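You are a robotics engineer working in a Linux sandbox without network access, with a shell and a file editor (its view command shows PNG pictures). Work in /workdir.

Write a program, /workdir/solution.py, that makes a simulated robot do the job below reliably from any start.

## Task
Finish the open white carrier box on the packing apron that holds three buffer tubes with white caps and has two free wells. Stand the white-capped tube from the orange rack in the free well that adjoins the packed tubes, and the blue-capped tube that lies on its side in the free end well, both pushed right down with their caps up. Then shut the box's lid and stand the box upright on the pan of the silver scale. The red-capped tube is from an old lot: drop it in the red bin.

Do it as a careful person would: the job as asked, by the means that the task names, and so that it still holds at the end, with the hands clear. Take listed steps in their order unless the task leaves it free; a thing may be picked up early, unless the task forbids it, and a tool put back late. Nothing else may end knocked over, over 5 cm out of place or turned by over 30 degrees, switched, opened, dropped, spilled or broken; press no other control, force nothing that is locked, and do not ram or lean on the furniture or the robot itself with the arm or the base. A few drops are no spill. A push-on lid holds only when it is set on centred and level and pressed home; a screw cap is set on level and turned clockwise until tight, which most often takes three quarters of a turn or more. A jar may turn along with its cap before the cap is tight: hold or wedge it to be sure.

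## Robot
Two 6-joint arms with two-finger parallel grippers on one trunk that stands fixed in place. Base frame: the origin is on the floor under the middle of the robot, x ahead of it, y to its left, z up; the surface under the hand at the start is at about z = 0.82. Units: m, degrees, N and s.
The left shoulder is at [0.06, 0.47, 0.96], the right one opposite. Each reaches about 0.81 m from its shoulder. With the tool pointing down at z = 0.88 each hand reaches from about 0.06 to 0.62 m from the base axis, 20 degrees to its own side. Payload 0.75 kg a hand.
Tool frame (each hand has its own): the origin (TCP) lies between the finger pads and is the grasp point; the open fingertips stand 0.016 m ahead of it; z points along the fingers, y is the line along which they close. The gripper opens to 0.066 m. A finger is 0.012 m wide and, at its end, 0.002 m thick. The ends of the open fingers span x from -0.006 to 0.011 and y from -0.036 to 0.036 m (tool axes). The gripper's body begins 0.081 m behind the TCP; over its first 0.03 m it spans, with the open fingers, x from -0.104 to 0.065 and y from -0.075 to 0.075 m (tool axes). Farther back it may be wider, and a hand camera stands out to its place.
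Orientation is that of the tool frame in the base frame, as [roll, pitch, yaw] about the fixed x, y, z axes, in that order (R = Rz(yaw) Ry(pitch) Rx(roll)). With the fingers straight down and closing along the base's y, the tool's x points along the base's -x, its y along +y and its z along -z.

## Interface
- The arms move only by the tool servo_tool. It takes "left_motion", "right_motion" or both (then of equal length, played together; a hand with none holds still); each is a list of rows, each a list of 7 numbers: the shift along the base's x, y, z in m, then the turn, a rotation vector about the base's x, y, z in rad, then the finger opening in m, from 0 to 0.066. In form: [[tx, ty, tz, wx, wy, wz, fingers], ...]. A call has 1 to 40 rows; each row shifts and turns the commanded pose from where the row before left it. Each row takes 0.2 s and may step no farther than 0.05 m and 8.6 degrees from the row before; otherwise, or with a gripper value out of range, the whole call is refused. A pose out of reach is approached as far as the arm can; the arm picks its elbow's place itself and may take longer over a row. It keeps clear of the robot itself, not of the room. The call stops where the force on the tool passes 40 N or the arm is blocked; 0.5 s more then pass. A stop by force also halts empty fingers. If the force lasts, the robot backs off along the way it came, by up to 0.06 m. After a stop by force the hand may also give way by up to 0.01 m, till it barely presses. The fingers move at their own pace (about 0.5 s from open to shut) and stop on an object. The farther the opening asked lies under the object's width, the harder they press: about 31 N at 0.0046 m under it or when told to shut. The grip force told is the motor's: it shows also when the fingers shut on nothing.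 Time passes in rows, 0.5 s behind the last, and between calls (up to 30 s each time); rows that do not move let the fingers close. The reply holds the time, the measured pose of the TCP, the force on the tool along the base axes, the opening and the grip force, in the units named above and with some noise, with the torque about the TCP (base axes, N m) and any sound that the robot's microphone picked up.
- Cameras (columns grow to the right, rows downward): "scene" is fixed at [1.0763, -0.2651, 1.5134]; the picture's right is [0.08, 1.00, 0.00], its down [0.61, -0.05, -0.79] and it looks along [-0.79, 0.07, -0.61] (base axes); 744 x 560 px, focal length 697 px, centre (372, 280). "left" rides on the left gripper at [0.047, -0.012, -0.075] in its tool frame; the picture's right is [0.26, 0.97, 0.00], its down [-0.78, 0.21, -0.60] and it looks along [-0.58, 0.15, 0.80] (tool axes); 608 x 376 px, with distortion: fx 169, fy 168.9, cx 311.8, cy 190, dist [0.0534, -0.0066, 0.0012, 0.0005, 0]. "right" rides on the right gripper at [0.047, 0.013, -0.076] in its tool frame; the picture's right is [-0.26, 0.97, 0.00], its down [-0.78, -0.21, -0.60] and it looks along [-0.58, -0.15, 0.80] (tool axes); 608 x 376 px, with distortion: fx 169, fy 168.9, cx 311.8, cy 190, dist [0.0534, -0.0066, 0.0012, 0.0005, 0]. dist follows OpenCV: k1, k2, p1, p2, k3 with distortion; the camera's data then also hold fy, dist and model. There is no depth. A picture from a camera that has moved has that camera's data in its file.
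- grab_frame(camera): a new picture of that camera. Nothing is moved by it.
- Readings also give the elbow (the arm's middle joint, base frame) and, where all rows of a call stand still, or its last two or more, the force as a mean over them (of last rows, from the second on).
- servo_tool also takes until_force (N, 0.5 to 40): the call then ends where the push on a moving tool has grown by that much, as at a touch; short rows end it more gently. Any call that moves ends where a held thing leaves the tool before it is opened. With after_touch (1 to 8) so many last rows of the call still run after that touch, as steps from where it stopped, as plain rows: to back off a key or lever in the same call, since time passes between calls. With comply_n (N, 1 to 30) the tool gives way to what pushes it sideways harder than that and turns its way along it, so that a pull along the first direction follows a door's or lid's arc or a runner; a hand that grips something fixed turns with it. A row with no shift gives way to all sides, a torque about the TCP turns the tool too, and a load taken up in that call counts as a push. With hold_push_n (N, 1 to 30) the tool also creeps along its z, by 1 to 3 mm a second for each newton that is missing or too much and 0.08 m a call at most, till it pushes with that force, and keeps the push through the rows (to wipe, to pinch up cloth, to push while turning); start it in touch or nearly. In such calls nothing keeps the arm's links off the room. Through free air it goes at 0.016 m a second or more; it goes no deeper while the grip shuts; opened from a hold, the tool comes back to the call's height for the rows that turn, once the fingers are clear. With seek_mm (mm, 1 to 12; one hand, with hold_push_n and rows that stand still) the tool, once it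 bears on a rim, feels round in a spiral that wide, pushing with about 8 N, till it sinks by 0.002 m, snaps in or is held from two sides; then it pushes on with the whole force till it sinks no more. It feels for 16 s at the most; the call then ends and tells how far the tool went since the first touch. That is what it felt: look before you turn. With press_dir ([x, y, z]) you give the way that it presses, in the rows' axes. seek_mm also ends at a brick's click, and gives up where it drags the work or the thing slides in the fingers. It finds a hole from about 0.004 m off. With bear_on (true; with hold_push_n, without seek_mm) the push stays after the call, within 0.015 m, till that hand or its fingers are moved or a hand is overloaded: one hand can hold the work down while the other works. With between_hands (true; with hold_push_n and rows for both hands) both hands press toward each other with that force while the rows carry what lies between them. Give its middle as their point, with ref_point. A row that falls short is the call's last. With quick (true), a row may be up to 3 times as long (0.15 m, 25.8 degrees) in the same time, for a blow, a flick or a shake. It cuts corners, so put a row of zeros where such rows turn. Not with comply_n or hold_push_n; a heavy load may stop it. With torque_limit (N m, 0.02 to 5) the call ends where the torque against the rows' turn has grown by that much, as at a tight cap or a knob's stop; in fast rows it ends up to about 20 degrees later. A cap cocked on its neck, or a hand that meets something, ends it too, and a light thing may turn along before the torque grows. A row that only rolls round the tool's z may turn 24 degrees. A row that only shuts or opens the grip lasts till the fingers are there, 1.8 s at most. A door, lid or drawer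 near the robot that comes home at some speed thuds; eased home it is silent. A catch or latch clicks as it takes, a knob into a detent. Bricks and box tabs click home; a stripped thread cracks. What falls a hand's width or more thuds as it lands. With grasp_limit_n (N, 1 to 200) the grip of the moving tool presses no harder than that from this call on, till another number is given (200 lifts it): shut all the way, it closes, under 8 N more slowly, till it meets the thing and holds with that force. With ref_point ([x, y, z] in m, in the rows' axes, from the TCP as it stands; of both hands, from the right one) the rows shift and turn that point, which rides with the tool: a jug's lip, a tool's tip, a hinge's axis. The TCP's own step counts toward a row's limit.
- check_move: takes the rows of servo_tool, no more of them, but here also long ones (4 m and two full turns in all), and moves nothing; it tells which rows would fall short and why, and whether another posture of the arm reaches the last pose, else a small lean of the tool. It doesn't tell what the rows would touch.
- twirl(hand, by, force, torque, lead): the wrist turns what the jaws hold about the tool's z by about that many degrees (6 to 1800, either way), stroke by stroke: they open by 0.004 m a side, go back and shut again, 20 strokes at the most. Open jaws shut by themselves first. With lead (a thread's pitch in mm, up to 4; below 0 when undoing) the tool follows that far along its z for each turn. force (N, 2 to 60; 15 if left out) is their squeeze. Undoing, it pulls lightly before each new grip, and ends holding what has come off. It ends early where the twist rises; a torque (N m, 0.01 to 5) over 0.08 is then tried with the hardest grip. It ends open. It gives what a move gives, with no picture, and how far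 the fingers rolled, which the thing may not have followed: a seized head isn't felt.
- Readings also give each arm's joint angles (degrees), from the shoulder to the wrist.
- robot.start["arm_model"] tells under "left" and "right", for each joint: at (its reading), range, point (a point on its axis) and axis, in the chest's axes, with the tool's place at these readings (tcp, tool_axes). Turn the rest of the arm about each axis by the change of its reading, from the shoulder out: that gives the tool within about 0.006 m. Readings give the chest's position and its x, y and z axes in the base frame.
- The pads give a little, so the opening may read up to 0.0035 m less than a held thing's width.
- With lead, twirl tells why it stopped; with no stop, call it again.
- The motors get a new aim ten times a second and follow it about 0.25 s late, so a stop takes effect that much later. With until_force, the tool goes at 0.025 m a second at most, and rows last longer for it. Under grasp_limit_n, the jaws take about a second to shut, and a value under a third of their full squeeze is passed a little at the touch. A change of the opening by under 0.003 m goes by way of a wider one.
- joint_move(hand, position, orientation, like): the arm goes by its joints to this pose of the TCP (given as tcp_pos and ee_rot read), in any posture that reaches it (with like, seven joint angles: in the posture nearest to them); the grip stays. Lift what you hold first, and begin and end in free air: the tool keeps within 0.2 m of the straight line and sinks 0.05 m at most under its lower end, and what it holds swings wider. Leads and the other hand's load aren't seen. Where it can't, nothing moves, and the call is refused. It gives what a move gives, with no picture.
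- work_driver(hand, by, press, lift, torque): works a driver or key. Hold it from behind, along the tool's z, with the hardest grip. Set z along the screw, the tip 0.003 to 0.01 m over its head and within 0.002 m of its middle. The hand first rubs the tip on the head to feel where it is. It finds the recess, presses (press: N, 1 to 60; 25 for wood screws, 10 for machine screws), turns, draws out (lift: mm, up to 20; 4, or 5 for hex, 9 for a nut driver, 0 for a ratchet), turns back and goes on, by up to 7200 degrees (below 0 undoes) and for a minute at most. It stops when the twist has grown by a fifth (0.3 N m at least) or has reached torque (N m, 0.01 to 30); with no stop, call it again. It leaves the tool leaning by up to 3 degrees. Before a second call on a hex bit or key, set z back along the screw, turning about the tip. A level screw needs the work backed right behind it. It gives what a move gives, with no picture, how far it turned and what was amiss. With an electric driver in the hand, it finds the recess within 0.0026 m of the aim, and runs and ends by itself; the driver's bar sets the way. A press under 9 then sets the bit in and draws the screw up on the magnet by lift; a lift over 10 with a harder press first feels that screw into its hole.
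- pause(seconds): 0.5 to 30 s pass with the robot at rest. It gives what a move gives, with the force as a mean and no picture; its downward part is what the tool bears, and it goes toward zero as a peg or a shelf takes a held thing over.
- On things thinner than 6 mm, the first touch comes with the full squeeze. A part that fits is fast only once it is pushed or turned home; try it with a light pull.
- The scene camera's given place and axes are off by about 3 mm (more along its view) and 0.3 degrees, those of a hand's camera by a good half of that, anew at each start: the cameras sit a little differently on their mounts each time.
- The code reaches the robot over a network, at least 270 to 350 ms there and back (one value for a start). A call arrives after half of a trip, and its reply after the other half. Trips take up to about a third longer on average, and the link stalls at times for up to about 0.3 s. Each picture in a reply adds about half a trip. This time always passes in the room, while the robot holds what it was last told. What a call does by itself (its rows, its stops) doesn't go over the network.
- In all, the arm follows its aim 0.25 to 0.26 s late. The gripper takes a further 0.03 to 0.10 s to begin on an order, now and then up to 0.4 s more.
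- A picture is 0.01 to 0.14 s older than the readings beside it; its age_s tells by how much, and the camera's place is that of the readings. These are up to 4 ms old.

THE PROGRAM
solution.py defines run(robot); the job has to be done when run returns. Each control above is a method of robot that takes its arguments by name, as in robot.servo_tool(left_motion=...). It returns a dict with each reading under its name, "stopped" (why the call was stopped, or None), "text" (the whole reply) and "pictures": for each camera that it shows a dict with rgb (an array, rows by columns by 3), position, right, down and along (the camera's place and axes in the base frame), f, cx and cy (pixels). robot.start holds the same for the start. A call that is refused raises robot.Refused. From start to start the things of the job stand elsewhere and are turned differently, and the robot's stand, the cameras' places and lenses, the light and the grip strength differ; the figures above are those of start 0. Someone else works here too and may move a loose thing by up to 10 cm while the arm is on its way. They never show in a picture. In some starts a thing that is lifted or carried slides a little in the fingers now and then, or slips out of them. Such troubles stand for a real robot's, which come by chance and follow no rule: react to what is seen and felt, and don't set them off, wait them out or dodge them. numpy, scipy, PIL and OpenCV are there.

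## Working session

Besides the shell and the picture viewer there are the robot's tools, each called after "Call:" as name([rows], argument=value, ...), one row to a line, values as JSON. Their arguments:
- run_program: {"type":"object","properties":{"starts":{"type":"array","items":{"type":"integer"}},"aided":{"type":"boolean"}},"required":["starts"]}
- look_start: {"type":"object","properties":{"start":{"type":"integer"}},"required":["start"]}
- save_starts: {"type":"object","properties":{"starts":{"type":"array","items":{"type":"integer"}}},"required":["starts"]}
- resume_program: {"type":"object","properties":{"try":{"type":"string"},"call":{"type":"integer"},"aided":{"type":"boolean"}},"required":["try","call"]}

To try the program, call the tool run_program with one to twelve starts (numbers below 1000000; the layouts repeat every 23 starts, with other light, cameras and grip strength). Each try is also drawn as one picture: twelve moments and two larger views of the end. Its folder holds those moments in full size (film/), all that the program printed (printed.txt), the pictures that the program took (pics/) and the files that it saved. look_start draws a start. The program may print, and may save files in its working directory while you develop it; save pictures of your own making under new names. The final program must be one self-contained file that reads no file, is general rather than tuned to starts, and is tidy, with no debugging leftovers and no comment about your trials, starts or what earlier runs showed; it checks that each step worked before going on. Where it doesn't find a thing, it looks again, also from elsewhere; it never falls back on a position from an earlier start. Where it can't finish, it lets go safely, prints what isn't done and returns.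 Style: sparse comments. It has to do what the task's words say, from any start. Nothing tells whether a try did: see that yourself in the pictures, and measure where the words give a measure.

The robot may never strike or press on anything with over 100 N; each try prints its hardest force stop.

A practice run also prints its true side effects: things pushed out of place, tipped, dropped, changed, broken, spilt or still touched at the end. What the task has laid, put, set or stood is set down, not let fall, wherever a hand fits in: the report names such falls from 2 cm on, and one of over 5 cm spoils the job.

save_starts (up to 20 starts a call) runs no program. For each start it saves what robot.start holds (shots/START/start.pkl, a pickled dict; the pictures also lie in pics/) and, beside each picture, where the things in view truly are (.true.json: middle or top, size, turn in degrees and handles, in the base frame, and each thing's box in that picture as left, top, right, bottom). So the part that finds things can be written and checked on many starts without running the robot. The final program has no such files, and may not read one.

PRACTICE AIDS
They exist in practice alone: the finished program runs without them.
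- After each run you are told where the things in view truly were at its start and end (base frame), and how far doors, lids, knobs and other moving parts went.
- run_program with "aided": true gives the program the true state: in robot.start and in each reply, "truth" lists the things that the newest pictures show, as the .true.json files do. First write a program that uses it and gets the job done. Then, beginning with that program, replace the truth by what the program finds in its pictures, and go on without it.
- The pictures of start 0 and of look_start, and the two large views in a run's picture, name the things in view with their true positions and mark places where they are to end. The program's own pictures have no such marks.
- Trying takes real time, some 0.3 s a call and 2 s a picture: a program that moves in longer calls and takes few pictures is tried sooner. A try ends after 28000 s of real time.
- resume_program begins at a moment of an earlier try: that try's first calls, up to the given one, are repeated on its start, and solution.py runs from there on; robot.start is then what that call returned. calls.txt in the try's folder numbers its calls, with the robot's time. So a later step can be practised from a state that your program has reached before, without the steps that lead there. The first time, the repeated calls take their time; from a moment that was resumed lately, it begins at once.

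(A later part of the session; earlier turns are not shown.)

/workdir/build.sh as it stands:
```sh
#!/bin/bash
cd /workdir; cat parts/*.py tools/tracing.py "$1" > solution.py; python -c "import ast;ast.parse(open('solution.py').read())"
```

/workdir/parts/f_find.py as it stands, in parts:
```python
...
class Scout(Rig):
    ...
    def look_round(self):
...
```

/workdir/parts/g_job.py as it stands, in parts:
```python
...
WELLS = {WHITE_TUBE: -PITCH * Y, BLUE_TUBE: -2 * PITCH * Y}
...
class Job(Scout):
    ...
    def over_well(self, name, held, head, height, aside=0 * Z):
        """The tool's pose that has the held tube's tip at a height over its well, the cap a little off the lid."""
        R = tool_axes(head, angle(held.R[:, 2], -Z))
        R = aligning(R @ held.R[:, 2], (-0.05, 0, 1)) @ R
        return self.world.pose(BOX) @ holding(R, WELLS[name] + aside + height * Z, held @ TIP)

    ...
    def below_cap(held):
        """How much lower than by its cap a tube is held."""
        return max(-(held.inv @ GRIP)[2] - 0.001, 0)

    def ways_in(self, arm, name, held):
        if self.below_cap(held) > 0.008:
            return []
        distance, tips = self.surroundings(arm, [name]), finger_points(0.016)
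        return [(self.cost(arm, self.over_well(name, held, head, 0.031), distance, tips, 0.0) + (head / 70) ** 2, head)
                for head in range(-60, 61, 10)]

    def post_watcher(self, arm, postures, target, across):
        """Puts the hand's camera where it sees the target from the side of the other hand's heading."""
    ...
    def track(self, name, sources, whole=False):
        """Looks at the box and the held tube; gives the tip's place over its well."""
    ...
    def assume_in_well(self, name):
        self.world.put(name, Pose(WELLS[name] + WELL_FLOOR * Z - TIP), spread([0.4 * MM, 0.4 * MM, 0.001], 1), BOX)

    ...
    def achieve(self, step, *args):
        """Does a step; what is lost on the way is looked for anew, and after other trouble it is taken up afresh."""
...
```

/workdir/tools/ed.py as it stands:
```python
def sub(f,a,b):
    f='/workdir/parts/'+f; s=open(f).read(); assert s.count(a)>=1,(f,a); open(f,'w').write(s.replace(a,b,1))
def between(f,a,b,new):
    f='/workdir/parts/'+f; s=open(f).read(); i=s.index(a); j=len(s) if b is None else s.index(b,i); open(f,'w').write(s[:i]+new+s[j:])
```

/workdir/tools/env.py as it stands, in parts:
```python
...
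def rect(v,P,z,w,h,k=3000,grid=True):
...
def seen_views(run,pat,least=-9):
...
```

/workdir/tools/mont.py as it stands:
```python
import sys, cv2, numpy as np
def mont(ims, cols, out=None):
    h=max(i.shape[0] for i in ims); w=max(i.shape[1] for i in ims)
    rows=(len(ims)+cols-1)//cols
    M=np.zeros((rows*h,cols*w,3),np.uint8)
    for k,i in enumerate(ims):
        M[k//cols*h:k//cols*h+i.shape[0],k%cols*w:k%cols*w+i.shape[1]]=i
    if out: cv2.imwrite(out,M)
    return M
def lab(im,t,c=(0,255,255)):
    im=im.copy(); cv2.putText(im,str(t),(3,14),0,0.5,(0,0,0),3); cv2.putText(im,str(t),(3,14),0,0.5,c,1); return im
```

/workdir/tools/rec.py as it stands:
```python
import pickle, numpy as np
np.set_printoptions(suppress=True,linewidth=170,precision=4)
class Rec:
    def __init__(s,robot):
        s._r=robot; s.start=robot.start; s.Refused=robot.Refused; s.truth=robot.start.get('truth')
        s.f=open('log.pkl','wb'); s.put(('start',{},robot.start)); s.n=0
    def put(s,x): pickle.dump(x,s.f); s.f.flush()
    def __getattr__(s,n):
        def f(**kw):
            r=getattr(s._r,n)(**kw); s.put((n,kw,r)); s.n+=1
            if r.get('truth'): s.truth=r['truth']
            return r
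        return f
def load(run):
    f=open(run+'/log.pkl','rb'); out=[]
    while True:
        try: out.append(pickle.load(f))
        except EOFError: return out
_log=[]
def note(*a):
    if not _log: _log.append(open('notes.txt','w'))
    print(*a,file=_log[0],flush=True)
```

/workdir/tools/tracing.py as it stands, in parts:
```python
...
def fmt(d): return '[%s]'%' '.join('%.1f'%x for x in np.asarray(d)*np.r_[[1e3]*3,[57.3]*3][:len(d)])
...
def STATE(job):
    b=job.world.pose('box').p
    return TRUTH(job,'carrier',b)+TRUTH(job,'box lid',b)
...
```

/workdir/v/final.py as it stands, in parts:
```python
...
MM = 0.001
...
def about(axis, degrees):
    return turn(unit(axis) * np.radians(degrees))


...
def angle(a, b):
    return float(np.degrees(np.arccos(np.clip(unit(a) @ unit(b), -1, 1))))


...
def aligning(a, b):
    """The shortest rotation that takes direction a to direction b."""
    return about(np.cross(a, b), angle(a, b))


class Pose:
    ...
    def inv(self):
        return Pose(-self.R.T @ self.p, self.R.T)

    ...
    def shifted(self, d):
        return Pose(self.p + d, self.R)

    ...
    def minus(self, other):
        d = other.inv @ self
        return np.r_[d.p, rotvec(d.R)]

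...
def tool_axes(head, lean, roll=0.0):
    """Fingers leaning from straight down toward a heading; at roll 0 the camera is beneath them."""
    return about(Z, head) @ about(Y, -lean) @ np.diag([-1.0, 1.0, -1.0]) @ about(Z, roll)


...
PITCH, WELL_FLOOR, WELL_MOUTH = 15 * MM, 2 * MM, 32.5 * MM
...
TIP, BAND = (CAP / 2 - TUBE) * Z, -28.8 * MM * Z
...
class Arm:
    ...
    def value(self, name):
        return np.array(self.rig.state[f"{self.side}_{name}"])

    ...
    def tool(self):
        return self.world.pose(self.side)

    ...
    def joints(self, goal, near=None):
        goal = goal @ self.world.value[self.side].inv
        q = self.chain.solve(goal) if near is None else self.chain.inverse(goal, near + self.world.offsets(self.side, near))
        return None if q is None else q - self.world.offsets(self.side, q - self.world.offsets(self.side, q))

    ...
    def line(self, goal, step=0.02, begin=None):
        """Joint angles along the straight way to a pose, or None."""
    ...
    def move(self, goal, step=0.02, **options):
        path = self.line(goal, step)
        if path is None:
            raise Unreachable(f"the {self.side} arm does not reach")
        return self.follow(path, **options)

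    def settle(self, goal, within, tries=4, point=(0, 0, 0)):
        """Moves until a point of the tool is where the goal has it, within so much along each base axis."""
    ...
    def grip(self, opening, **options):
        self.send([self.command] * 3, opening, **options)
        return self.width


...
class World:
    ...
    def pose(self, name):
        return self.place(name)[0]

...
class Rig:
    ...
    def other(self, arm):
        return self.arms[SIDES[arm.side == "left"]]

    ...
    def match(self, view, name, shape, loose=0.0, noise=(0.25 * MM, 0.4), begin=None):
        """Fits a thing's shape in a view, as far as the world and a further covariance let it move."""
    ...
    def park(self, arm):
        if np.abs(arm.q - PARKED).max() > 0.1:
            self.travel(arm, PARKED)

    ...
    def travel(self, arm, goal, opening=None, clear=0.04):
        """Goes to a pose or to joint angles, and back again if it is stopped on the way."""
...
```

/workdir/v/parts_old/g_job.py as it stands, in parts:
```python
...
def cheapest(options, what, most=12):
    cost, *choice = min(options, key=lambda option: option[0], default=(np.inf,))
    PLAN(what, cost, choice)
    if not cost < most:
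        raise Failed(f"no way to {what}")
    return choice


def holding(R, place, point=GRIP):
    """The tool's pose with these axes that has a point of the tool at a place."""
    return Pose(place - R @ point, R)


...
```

```bash
cd /workdir && cat > t9.py <<'E'
import glob,re,sys,numpy as np,cv2
rows=[]
for d in sorted(sum([glob.glob('runs/%s*'%p) for p in sys.argv[1:]],[])):
    tips=[];name=None;head=None
    for l in open(d+'/notes.txt',errors='ignore'):
        m=re.match(r'PLAN take the (\w+).*\[\'(\w+)\', \'h(-?\d+) l(\d+)',l)
        if m: name,arm=m.group(1),m.group(2)
        m=re.match(r'PLAN put the .*\[(-?\d+)\]',l)
        if m: head=int(m.group(1)); tips=[]
        if l.startswith('held'): lean=float(l.split(']')[1])
        m=re.match(r'tip \[([^]]*)\]',l)
        if m: tips.append(np.array(m.group(1).split(),float))
        if l.startswith('IN after'):
            for i in range(1,len(tips)):
                last=i==len(tips)-1
                if tips[i][2]<38 and tips[i-1][2]<39 and (last or tips[i+1][2]>50): rows.append((d[5:],name,arm,head,lean,tips[i-1],tips[i],last))
im=np.full((500,1500,3),255,np.uint8)
for j in range(3):
    for r in (50,100): cv2.circle(im,(250+500*j,250),r,(200,200,200))
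    cv2.line(im,(500*j+20,250),(500*j+480,250),(200,200,200)); cv2.line(im,(500*j+250,20),(500*j+250,480),(200,200,200))
for d,name,arm,head,lean,a,b,ok in rows:
    c=(0,160,0) if ok else (0,0,255)
    for j,p in enumerate((a,b,b-a)): cv2.circle(im,(int(250+500*j+100*p[0]),int(250-100*p[1])),5,c,-1 if name=='white' else 1)
cv2.imwrite('v/a.png',im)
import collections
G=collections.defaultdict(list)
for r in rows: G[r[1],r[2],r[3]].append(r)
for k,v in sorted(G.items()):
    D=np.array([r[6]-r[5] for r in v]); ok=np.array([r[7] for r in v]); B=np.array([r[6] for r in v])
    print(k,'n',len(v),'ok',ok.sum(),'drift',D[:,:2].mean(0).round(2),'sd',D[:,:2].std(0).round(2),'in at',B[ok].mean(0).round(1),'stuck z',B[~ok,2].mean().round(1) if (~ok).any() else '')
E
python t9.py 020 021 022 023 025 026
```

```text
('blue', 'left', 0) n 1 ok 1 drift [-0.2  0.7] sd [0. 0.] in at [ 0.1  0.3 27.4] stuck z 
('blue', 'left', 20) n 1 ok 1 drift [-0.1 -0.1] sd [0. 0.] in at [-0.3  0.3 27.9] stuck z 
('blue', 'right', 0) n 7 ok 7 drift [-0.1  0. ] sd [0.84 0.6 ] in at [ 0.1 -0.1 28.8] stuck z 
('blue', 'right', 10) n 10 ok 7 drift [-0.17  0.09] sd [0.38 0.71] in at [-0.1 -0.2 28.2] stuck z 34.3
('blue', 'right', 20) n 17 ok 14 drift [0.12 0.05] sd [0.71 0.61] in at [-0.1  0.  28.2] stuck z 33.0
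('white', 'left', 0) n 3 ok 2 drift [-0.07  0.1 ] sd [0.63 0.43] in at [-0.9  0.4 27.2] stuck z 33.9
('white', 'right', 0) n 3 ok 2 drift [-0.3 -0.6] sd [0.54 0.62] in at [-0.6 -0.7 26. ] stuck z 33.7
('white', 'right', 10) n 13 ok 10 drift [0.05 0.05] sd [0.31 0.66] in at [-0.1 -0.1 27.9] stuck z 34.0
('white', 'right', 20) n 10 ok 4 drift [0.43 0.19] sd [0.63 0.55] in at [-0.4  0.  29. ] stuck z 33.7
('white', 'right', 30) n 31 ok 14 drift [0.65 0.01] sd [0.72 0.71] in at [-0.1 -0.3 27.8] stuck z 33.9
```

View /workdir/v/a.png

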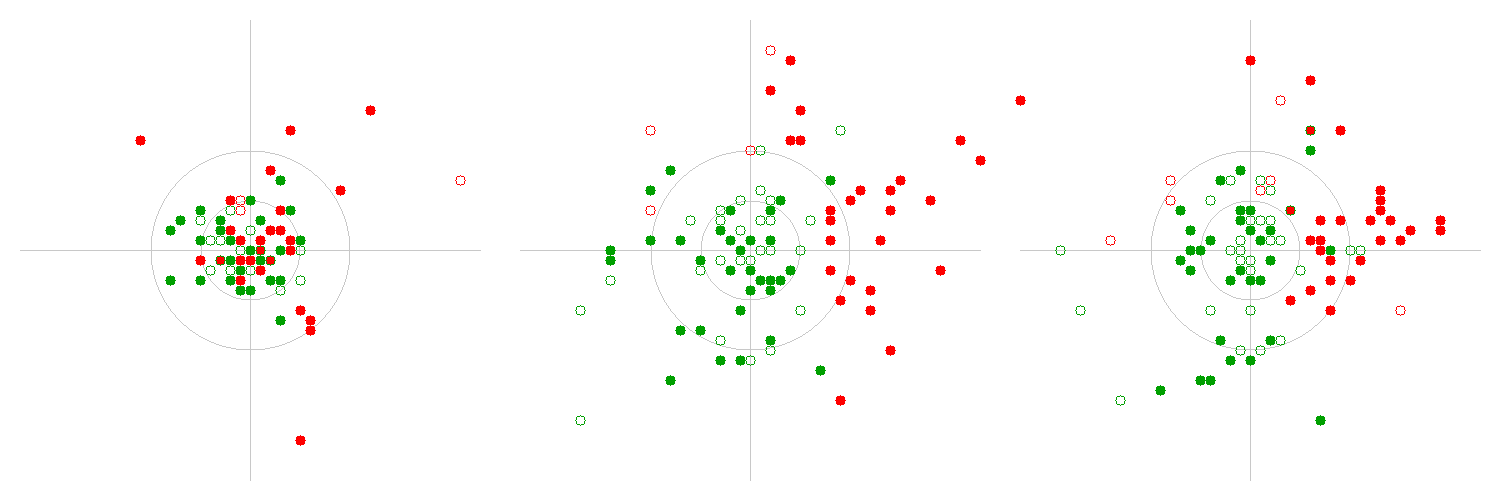

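```bash
cd /workdir && cat > t6.py <<'E'
exec(open('/workdir/tools/env.py').read())
ims=[]
for r in ('026_start50','026_start54','026_start57','026_start59'):
    for k,V,name,merit,P in seen_views('runs/'+r,'box',.5):
        e=P.inv@V.pose.p
        if name==BOX and k<30 and e[2]<.22 and abs(e[0])<.04:
            ims.append(lab(rect(V,P,.0325,.04,.1,6000,False),'%d %s'%(k,np.round(e,2)))); break
mont(ims,len(ims),'v/a.png')
E
OMP_NUM_THREADS=1 python t6.py
```

```text
(no output)
```

View /workdir/v/a.png

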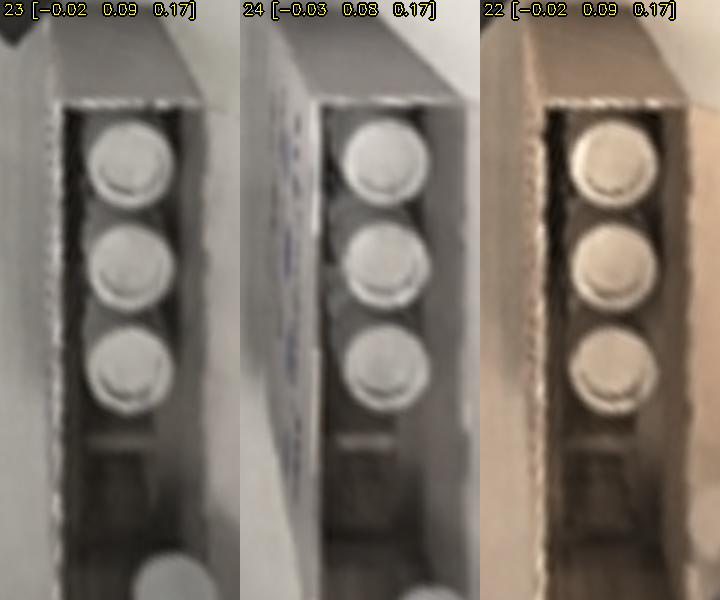

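```bash
cd /workdir && cat > t6.py <<'E'
import sys; sys.path.insert(0,'tools')
from ed import *
between('g_job.py','    def over_well(','    @staticmethod\n    def below_cap','''    def over_well(self, name, held, head, height, aside=0.0, slant=0.0):
        """The tool's pose that has the held tube's tip at a height over its well, the cap a little off the lid."""
        R = tool_axes(head, angle(held.R[:, 2], -Z))
        R = aligning(R @ held.R[:, 2], (-0.05 - 0.08 * slant, -0.11 * slant, 1)) @ R
        return self.world.pose(BOX) @ holding(R, WELLS[name] + aside + height * Z, held @ TIP)

''')
E
python t6.py; cat > exp_ins.py <<'E'
import pickle
RECORD=Rec
ENTRY=[(1.2,-1.5,1),(-1,-3,.7),(0,-5,0)]
D=np.array([1,1,0])*MM
def insert(self, arm, name):
        head, = cheapest(self.ways_in(arm, name, self.world.value[name]), f"put the {name} in", 20)
        watcher = self.other(arm)
        def at(*a): return self.over_well(name, self.world.value[name], head, *a)
        self.park(watcher)
        self.travel(arm, at(0.066,0,1), clear=0.025)
        self.track(name, [arm.side])
        box, sources = self.world.pose(BOX), [arm.side, "scene"]
        postures = [q for q in (arm.q, arm.joints(at(0.024))) if q is not None]
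        self.post_watcher(watcher, postures, box @ (WELLS[name] + 0.052 * Z), box.yaw + head)
        sources = [watcher.side, arm.side]
        errs=[(0,0)]*2+[(np.cos(a)*1.0,np.sin(a)*1.0) for a in np.arange(8)*np.pi/4]+[(np.cos(a)*1.7,np.sin(a)*1.7) for a in np.arange(8)*np.pi/4]+[(0,0)]*4
        for i,e in enumerate(errs):
            e=np.r_[e,0]*MM
            if i%4==0:
                arm.move(at(0.06,0,1), 0.008); self.track(name, sources, True)
            aside=e+1.2*D
            arm.move(at(0.042,aside,1), 0.005)
            for _ in range(2):
                arm.settle(at(WELL_MOUTH + 0.0045, aside,1), np.array([0.4, 0.4, 1.2]) * MM, 4, self.world.value[name] @ TIP)
                a=self.track(name, sources)[0]
                if np.abs(a - aside)[:2].max() < 0.55 * MM: break
            b0=self.world.pose(BOX)
            tr=[]
            for s,h,sl in ENTRY:
                arm.move(at(WELL_MOUTH+h*MM,e+s*D,sl),0.0015,free=False)
                tr.append(fmt(self.world.between(name,BOX)[0]@TIP-WELLS[name]))
            b=self.track(name, sources)[0]
            note('TRIAL',name[:4],i,fmt(a-1.2*D),*tr,fmt(b),'IN' if b[2]<WELL_MOUTH-.0015 else 'stuck','box',fmt(self.world.pose(BOX).minus(b0)),STATE(self)[0])
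            if i>=len(errs)-3 and b[2]<WELL_MOUTH-.0015: break
        arm.move(at(0.019 + self.below_cap(self.world.value[name])), 0.003)
        arm.grip(0.0165)
        self.assume_in_well(name)
        arm.move(arm.tool.shifted(0.03 * Z - 0.025 * about(Z, box.yaw + head) @ X), 0.008)
Job.insert=insert
def run(robot):
    job=Job(RECORD(robot)); job.look_round()
    job.achieve(job.pack,WHITE_TUBE); job.achieve(job.pack,BLUE_TUBE)
E
./build.sh exp_ins.py
```

```text
(no output)
```

Call:
run_program(starts=[51], aided=true)

```text
start 51: the program ran to its end; ended at 1325 s after 645 calls; force stops 0; side effects: none; picture: runs/027_start51/film.png
truly, at the start (base frame, m): packed small tube middle [0.636, -0.062, 0.846], turned -90.0 degrees; fourth well of the carrier box in dial pocket 3 top [0.4, 0.115, 0.822], turned -90.0 degrees; loose small tube middle [0.433, -0.023, 0.826], turned 0.0 degrees; last well of the carrier box in dial pocket 3 top [0.4, 0.1, 0.822], turned -90.0 degrees; box lid middle [0.417, 0.13, 0.883], turned to 120.0 degrees (shut 0.0, open 115.0); carrier box middle [0.4, 0.13, 0.845], turned -90.0 degrees; check scale pan top [0.368, -0.13, 0.838], turned -90.0 degrees; red-capped old-lot tube middle [0.53, -0.281, 0.83], turned -101.0 degrees; reject bin middle [0.274, -0.382, 0.855], turned 9.0 degrees; check scale tare button middle [0.292, -0.175, 0.839], slid to -0.0 (shut 0.0, open 0.002); check scale middle [0.35, -0.13, 0.829], turned -90.0 degrees; packed small tube middle [0.4, 0.13, 0.845], turned -16.0 degrees; packed small tube middle [0.4, 0.145, 0.845], turned -53.0 degrees; packed small tube middle [0.4, 0.16, 0.845], turned -90.0 degrees; box lid middle [0.567, 0.05, 0.889], turned to 120.0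 degrees (shut 0.0, open 115.0); carrier box middle [0.55, 0.05, 0.851], turned -90.0 degrees
truly, at the end (base frame, m): packed small tube middle [0.398, 0.11, 0.845], turned -112.0 degrees; fourth well of the carrier box in dial pocket 3 top [0.398, 0.112, 0.822], turned -96.0 degrees; loose small tube middle [0.397, 0.097, 0.845], turned 29.0 degrees; last well of the carrier box in dial pocket 3 top [0.397, 0.097, 0.822], turned -96.0 degrees; box lid middle [0.417, 0.125, 0.883], turned to 122.6 degrees (shut 0.0, open 115.0); carrier box middle [0.4, 0.127, 0.845], turned -96.0 degrees; check scale pan top [0.368, -0.13, 0.838], turned -90.0 degrees; red-capped old-lot tube middle [0.53, -0.281, 0.83], turned -101.0 degrees; reject bin middle [0.274, -0.382, 0.855], turned 9.0 degrees; packed small tube middle [0.4, 0.126, 0.845], turned -22.0 degrees; packed small tube middle [0.401, 0.142, 0.845], turned -51.0 degrees; packed small tube middle [0.403, 0.157, 0.845], turned -95.0 degrees; box lid middle [0.567, 0.05, 0.889], turned to 120.0 degrees (shut 0.0, open 115.0); carrier box middle [0.55, 0.05, 0.851], turned -90.0 degrees; check scale middle [0.35, -0.13, 0.829], turned -90.0 degrees; top drawer middle [0.342, 0.19, 0.655], slid to 0.0 (shut 0.0, open 0.34)
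truly, parts that move: box lid turns from 0 (shut) to 115 (open) degrees: 120 at the start, 120 to 120 on the way, 120 at the end; check scale tare button slides from 0 (shut) to 2 (open) mm: -0 at the start, -0 to -0 on the way, -0 at the end; box lid turns from 0 (shut) to 115 (open) degrees: 120 at the start, 120 to 120 on the way, 120 at the end; print button slides from 0 (shut) to 4 (open) mm: -0 at the start, -0 to -0 on the way, -0 at the end; check button slides from 0 (shut) to 4 (open) mm: -0 at the start, -0 to -0 on the way, -0 at the end; top drawer slides from 0 (shut) to 340 (open) mm: 0 at the start, 0 to 0 on the way, 0 at the end; box lid turns from 0 (shut) to 115 (open) degrees: 120 at the start, 120 to 121.3 on the way, 121.3 at the end; index button slides from 0 (shut) to 4 (open) mm: -0 at the start, -0 to -0 on the way, -0 at the end
```

```bash
cd /workdir; grep -a "^TRIAL\|TROUB\|SEATED" runs/027_start51/notes.txt | cut -c7-200
```

```text
whit 0 [-0.1 -0.3 36.8] [1.9 1.1 34.0] [-1.4 -3.1 27.5] [-0.9 -1.5 25.8] [0.1 1.0 26.1] IN box [-0.7 -2.6 -0.0 0.0 -0.1 -0.4] ([0.399, 0.127, 0.845], 0, -90.0)
whit 1 [0.2 -0.1 37.4] [2.4 2.2 34.1] [-1.2 -1.1 29.4] [-2.0 -1.6 25.0] [-0.8 -0.2 25.3] IN box [-1.0 -1.3 -0.0 0.0 -0.0 -0.6] ([0.399, 0.127, 0.845], 0, -90.0)
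whit 2 [-0.1 -1.3 35.5] [2.4 2.3 34.2] [0.2 -0.3 31.9] [0.4 -0.1 26.2] [0.4 0.3 26.4] IN box [0.1 -0.1 -0.0 0.0 -0.0 0.3] ([0.4, 0.127, 0.845], 0, -89.0)
whit 3 [1.0 0.8 38.1] [3.3 2.2 34.3] [1.3 1.3 33.6] [1.6 1.6 33.7] [2.3 1.3 34.2] stuck box [0.2 0.4 -0.1 -0.0 -0.1 -0.1] ([0.402, 0.129, 0.845], 0, -87.0)
whit 4 [0.3 1.4 38.3] [3.0 3.5 36.3] [0.9 1.7 35.7] [1.1 2.1 35.5] [1.8 1.7 35.0] stuck box [-0.1 0.1 0.1 -0.0 -0.1 -0.1] ([0.401, 0.129, 0.845], 0, -87.0)
whit 5 [-0.7 0.3 36.5] [1.0 3.0 34.7] [-0.9 0.6 28.8] [-2.5 0.5 25.7] [-0.5 0.3 25.9] IN box [-1.1 0.2 0.0 0.0 -0.0 -1.4] ([0.4, 0.129, 0.845], 0, -89.0)
whit 6 [-1.1 -0.2 36.8] [1.1 1.4 34.0] [-2.6 -1.4 27.9] [-1.9 -1.2 26.6] [0.5 -0.2 26.8] IN box [-1.8 -0.8 0.0 0.0 -0.0 -1.5] ([0.398, 0.128, 0.845], 0, -90.0)
whit 7 [-1.0 -1.2 35.1] [0.2 0.3 32.2] [-3.0 -1.9 28.9] [-1.9 -0.5 26.5] [0.4 1.0 26.5] IN box [-1.5 -1.3 0.0 -0.0 0.0 -1.6] ([0.396, 0.127, 0.845], 0, -92.0)
whit 8 [-0.1 -0.7 37.0] [1.9 1.1 34.2] [-1.2 -2.5 27.9] [-0.8 -3.0 25.0] [0.2 -1.2 25.3] IN box [-0.6 -1.7 -0.0 0.0 -0.0 -0.8] ([0.396, 0.125, 0.845], 0, -93.0)
whit 9 [0.9 -1.7 35.8] [2.4 0.6 33.8] [-0.9 -2.3 28.9] [0.3 -1.6 25.9] [0.6 0.7 26.4] IN box [-0.0 -2.0 -0.0 0.0 -0.0 0.4] ([0.396, 0.122, 0.845], 0, -92.0)
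whit 10 [2.1 0.2 38.2] [4.0 1.4 34.6] [2.7 -0.7 34.1] [1.8 0.8 33.8] [2.3 0.9 34.3] stuck box [-0.2 0.1 -0.0 0.0 -0.0 -0.1] ([0.397, 0.123, 0.845], 0, -91.0)
whit 11 [1.2 1.5 37.9] [3.9 3.1 34.2] [1.6 1.7 34.0] [1.6 2.9 34.3] [2.5 2.6 34.9] stuck box [-0.2 0.2 -0.1 -0.0 -0.1 -0.1] ([0.397, 0.123, 0.845], 0, -90.0)
whit 12 [-0.6 1.4 36.3] [1.8 3.5 34.5] [0.1 2.2 34.0] [-0.2 3.3 33.9] [1.3 2.4 34.6] stuck box [-1.1 1.3 -0.1 0.0 -0.1 -0.4] ([0.395, 0.124, 0.845], 0, -91.0)
whit 13 [-2.1 1.4 37.0] [0.7 3.4 35.8] [-2.0 -0.6 28.8] [-2.9 2.1 26.2] [-0.5 0.7 26.5] IN box [-1.5 1.3 -0.0 -0.0 0.0 -2.7] ([0.394, 0.125, 0.845], 0, -93.0)
whit 14 [-1.8 0.2 36.5] [-0.1 2.0 35.6] [-2.4 -1.4 29.2] [-2.7 0.4 26.8] [-0.9 0.2 27.0] IN box [-1.0 0.3 -0.0 -0.0 -0.0 -1.7] ([0.393, 0.127, 0.845], 0, -95.0)
whit 15 [-1.6 -0.7 37.8] [0.8 2.3 35.4] [-1.7 -2.0 27.8] [-2.0 -0.7 25.4] [-0.5 0.0 25.3] IN box [-1.0 -0.5 0.0 0.0 -0.0 -1.5] ([0.393, 0.127, 0.845], 0, -96.0)
whit 16 [-0.2 -1.7 36.8] [2.4 0.6 34.2] [-0.9 -2.5 29.6] [-0.5 -1.8 26.8] [-0.1 0.5 27.0] IN box [-0.4 -1.9 0.0 -0.0 -0.0 -0.3] ([0.394, 0.126, 0.845], 0, -95.0)
whit 17 [1.0 -1.4 37.3] [3.9 0.9 34.4] [1.6 -0.4 33.8] [1.5 0.6 33.8] [2.2 0.2 34.1] stuck box [0.0 0.2 -0.0 -0.0 -0.0 0.1] ([0.394, 0.127, 0.845], 0, -94.0)
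whit 18 [-0.1 -0.3 36.4] [2.7 0.9 34.0] [-2.0 -1.1 28.2] [-1.1 -0.5 26.3] [0.4 0.6 26.5] IN box [-1.2 -0.7 0.0 -0.0 0.0 -1.2] ([0.393, 0.126, 0.845], 0, -95.0)
whit 19 [-0.8 -1.6 33.8] [1.2 0.8 30.1] [-1.9 -0.8 28.8] [-1.5 0.2 26.7] [0.3 0.5 26.9] IN box [-1.3 -0.1 -0.0 0.0 -0.1 -1.6] ([0.393, 0.126, 0.845], 0, -96.0)
 0.83 tint 0.01 proud 0.1 [([0.392, 0.11, 0.845], 0, -111.0)] [([0.393, 0.126, 0.845], 0, -96.0), ([0.41, 0.125, 0.883], 121.3, None)]
blue 0 [-0.0 -0.0 37.1] [1.3 0.8 33.0] [-0.4 -1.0 31.5] [0.3 -1.5 27.8] [-0.1 -0.4 27.6] IN box [-0.0 -0.4 0.1 0.1 -0.0 0.1] ([0.393, 0.125, 0.845], 0, -96.0)
blue 1 [-0.4 0.1 37.8] [1.7 1.8 33.0] [-0.8 -1.1 31.0] [-0.4 -1.2 27.4] [-0.9 0.2 27.4] IN box [-0.1 -0.6 0.0 0.1 -0.0 0.1] ([0.393, 0.124, 0.845], 0, -96.0)
blue 2 [-0.1 -0.4 36.0] [1.8 0.4 30.1] [-0.1 0.1 31.0] [0.2 -1.4 25.1] [-0.4 -0.7 25.3] IN box [0.2 -0.2 -0.0 0.1 -0.0 0.1] ([0.394, 0.124, 0.845], 0, -95.0)
blue 3 [0.5 0.5 36.2] [2.0 2.8 35.6] [0.6 1.2 36.1] [1.8 1.9 35.3] [0.3 0.6 36.2] stuck box [1.6 1.9 -0.2 0.3 0.1 1.1] ([0.395, 0.127, 0.845], 1, -95.0)
blue 4 [0.0 1.3 38.2] [1.8 2.6 34.1] [-1.2 2.9 34.4] [0.3 3.8 33.9] [0.6 2.6 34.0] stuck box [0.0 1.3 0.0 0.0 -0.1 -0.6] ([0.396, 0.128, 0.845], 0, -95.0)
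blue 5 [-1.0 0.6 36.4] [0.5 2.8 33.9] [-2.0 0.2 30.7] [-1.1 0.2 26.6] [-0.5 0.2 26.6] IN box [-0.1 0.0 0.0 -0.0 -0.0 -0.3] ([0.396, 0.128, 0.845], 0, -96.0)
blue 6 [-1.4 0.2 35.0] [-0.1 1.5 33.1] [-1.6 -1.2 30.1] [-0.9 -0.7 25.8] [0.0 0.6 25.7] IN box [-0.6 -1.0 0.1 -0.0 -0.0 -0.9] ([0.395, 0.128, 0.845], 0, -96.0)
blue 7 [-1.1 -0.9 38.4] [0.7 0.2 30.2] [-1.2 -1.3 30.0] [-1.2 -0.9 26.3] [-0.9 -0.1 26.1] IN box [-0.1 -0.3 0.1 0.1 -0.1 -0.1] ([0.395, 0.127, 0.845], 0, -96.0)
blue 8 [0.1 -1.4 37.4] [1.4 0.1 33.4] [-0.7 -2.3 30.3] [0.7 -1.8 27.5] [0.8 1.1 27.4] IN box [0.0 -2.6 0.1 0.0 -0.1 -0.2] ([0.395, 0.125, 0.845], 0, -96.0)
blue 9 [0.4 -1.0 37.8] [1.9 0.8 33.2] [-0.7 -0.4 31.0] [0.5 -1.1 27.5] [0.6 0.0 27.4] IN box [-0.2 -0.6 0.1 0.0 -0.1 0.1] ([0.396, 0.124, 0.845], 0, -95.0)
blue 10 [1.6 -0.2 36.7] [3.2 1.1 33.9] [1.0 -0.1 33.8] [2.4 0.4 33.5] [1.6 0.9 33.4] stuck box [0.4 -0.2 0.0 0.1 0.1 0.0] ([0.397, 0.123, 0.845], 1, -95.0)
blue 11 [1.2 0.3 36.2] [2.5 3.5 32.7] [1.4 0.3 32.4] [2.5 1.4 32.7] [1.6 0.9 33.6] stuck box [1.2 1.0 -0.1 -0.0 0.1 -0.1] ([0.399, 0.125, 0.845], 0, -95.0)
blue 12 [-0.4 1.3 36.7] [1.5 4.4 33.8] [-0.7 0.2 28.9] [0.1 1.1 27.8] [0.2 0.3 27.6] IN box [0.2 0.5 -0.0 -0.0 -0.1 -0.1] ([0.4, 0.126, 0.845], 0, -95.0)
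blue 13 [-0.8 0.4 36.8] [0.7 2.4 32.7] [-1.6 -0.7 30.5] [-1.2 0.8 27.6] [-0.7 1.0 28.2] IN box [-0.2 0.2 -0.0 -0.0 -0.1 -0.3] ([0.4, 0.128, 0.845], 0, -95.0)
blue 14 [-2.0 -0.0 38.5] [-0.4 1.4 31.4] [-3.6 -1.1 29.9] [-2.4 -0.5 26.7] [0.2 1.0 26.7] IN box [-1.5 -1.6 0.1 -0.0 -0.0 -1.8] ([0.398, 0.127, 0.845], 0, -97.0)
blue 15 [-1.2 -0.9 38.1] [0.2 -0.1 31.6] [-1.3 -1.8 31.5] [-1.4 -0.0 29.0] [-1.0 0.8 28.9] IN box [-0.2 -0.5 0.1 0.0 -0.0 -0.1] ([0.398, 0.128, 0.845], 0, -97.0)
blue 16 [0.0 -2.2 37.6] [1.5 -1.0 30.0] [-0.9 -1.8 30.4] [0.3 -2.2 27.8] [0.1 -0.8 28.2] IN box [0.0 -0.5 0.1 0.0 -0.1 0.1] ([0.399, 0.128, 0.845], 0, -97.0)
blue 17 [1.2 -1.4 36.6] [2.9 0.7 34.3] [1.2 -2.3 34.3] [2.9 -0.6 33.9] [2.5 -0.3 33.7] stuck box [0.3 -0.1 -0.0 0.1 0.1 -0.3] ([0.4, 0.127, 0.845], 1, -96.0)
blue 18 [-0.5 -0.4 37.8] [1.0 0.7 30.7] [-1.0 -1.1 29.4] [-0.4 -0.2 26.9] [-0.0 0.3 26.7] IN box [-0.2 -0.2 0.1 -0.0 -0.1 -0.2] ([0.4, 0.127, 0.845], 0, -97.0)
blue 19 [-0.3 -0.3 37.2] [1.5 0.5 30.1] [-0.8 -1.0 27.8] [0.1 -1.7 26.0] [0.3 -0.7 25.7] IN box [-0.1 -0.5 0.2 0.0 -0.0 -0.0] ([0.4, 0.127, 0.845], 0, -96.0)
 0.51 tint 0.52 proud -0.2 [([0.397, 0.097, 0.845], 0, 29.0)] [([0.4, 0.127, 0.845], 0, -96.0), ([0.417, 0.125, 0.883], 122.6, None)]
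```

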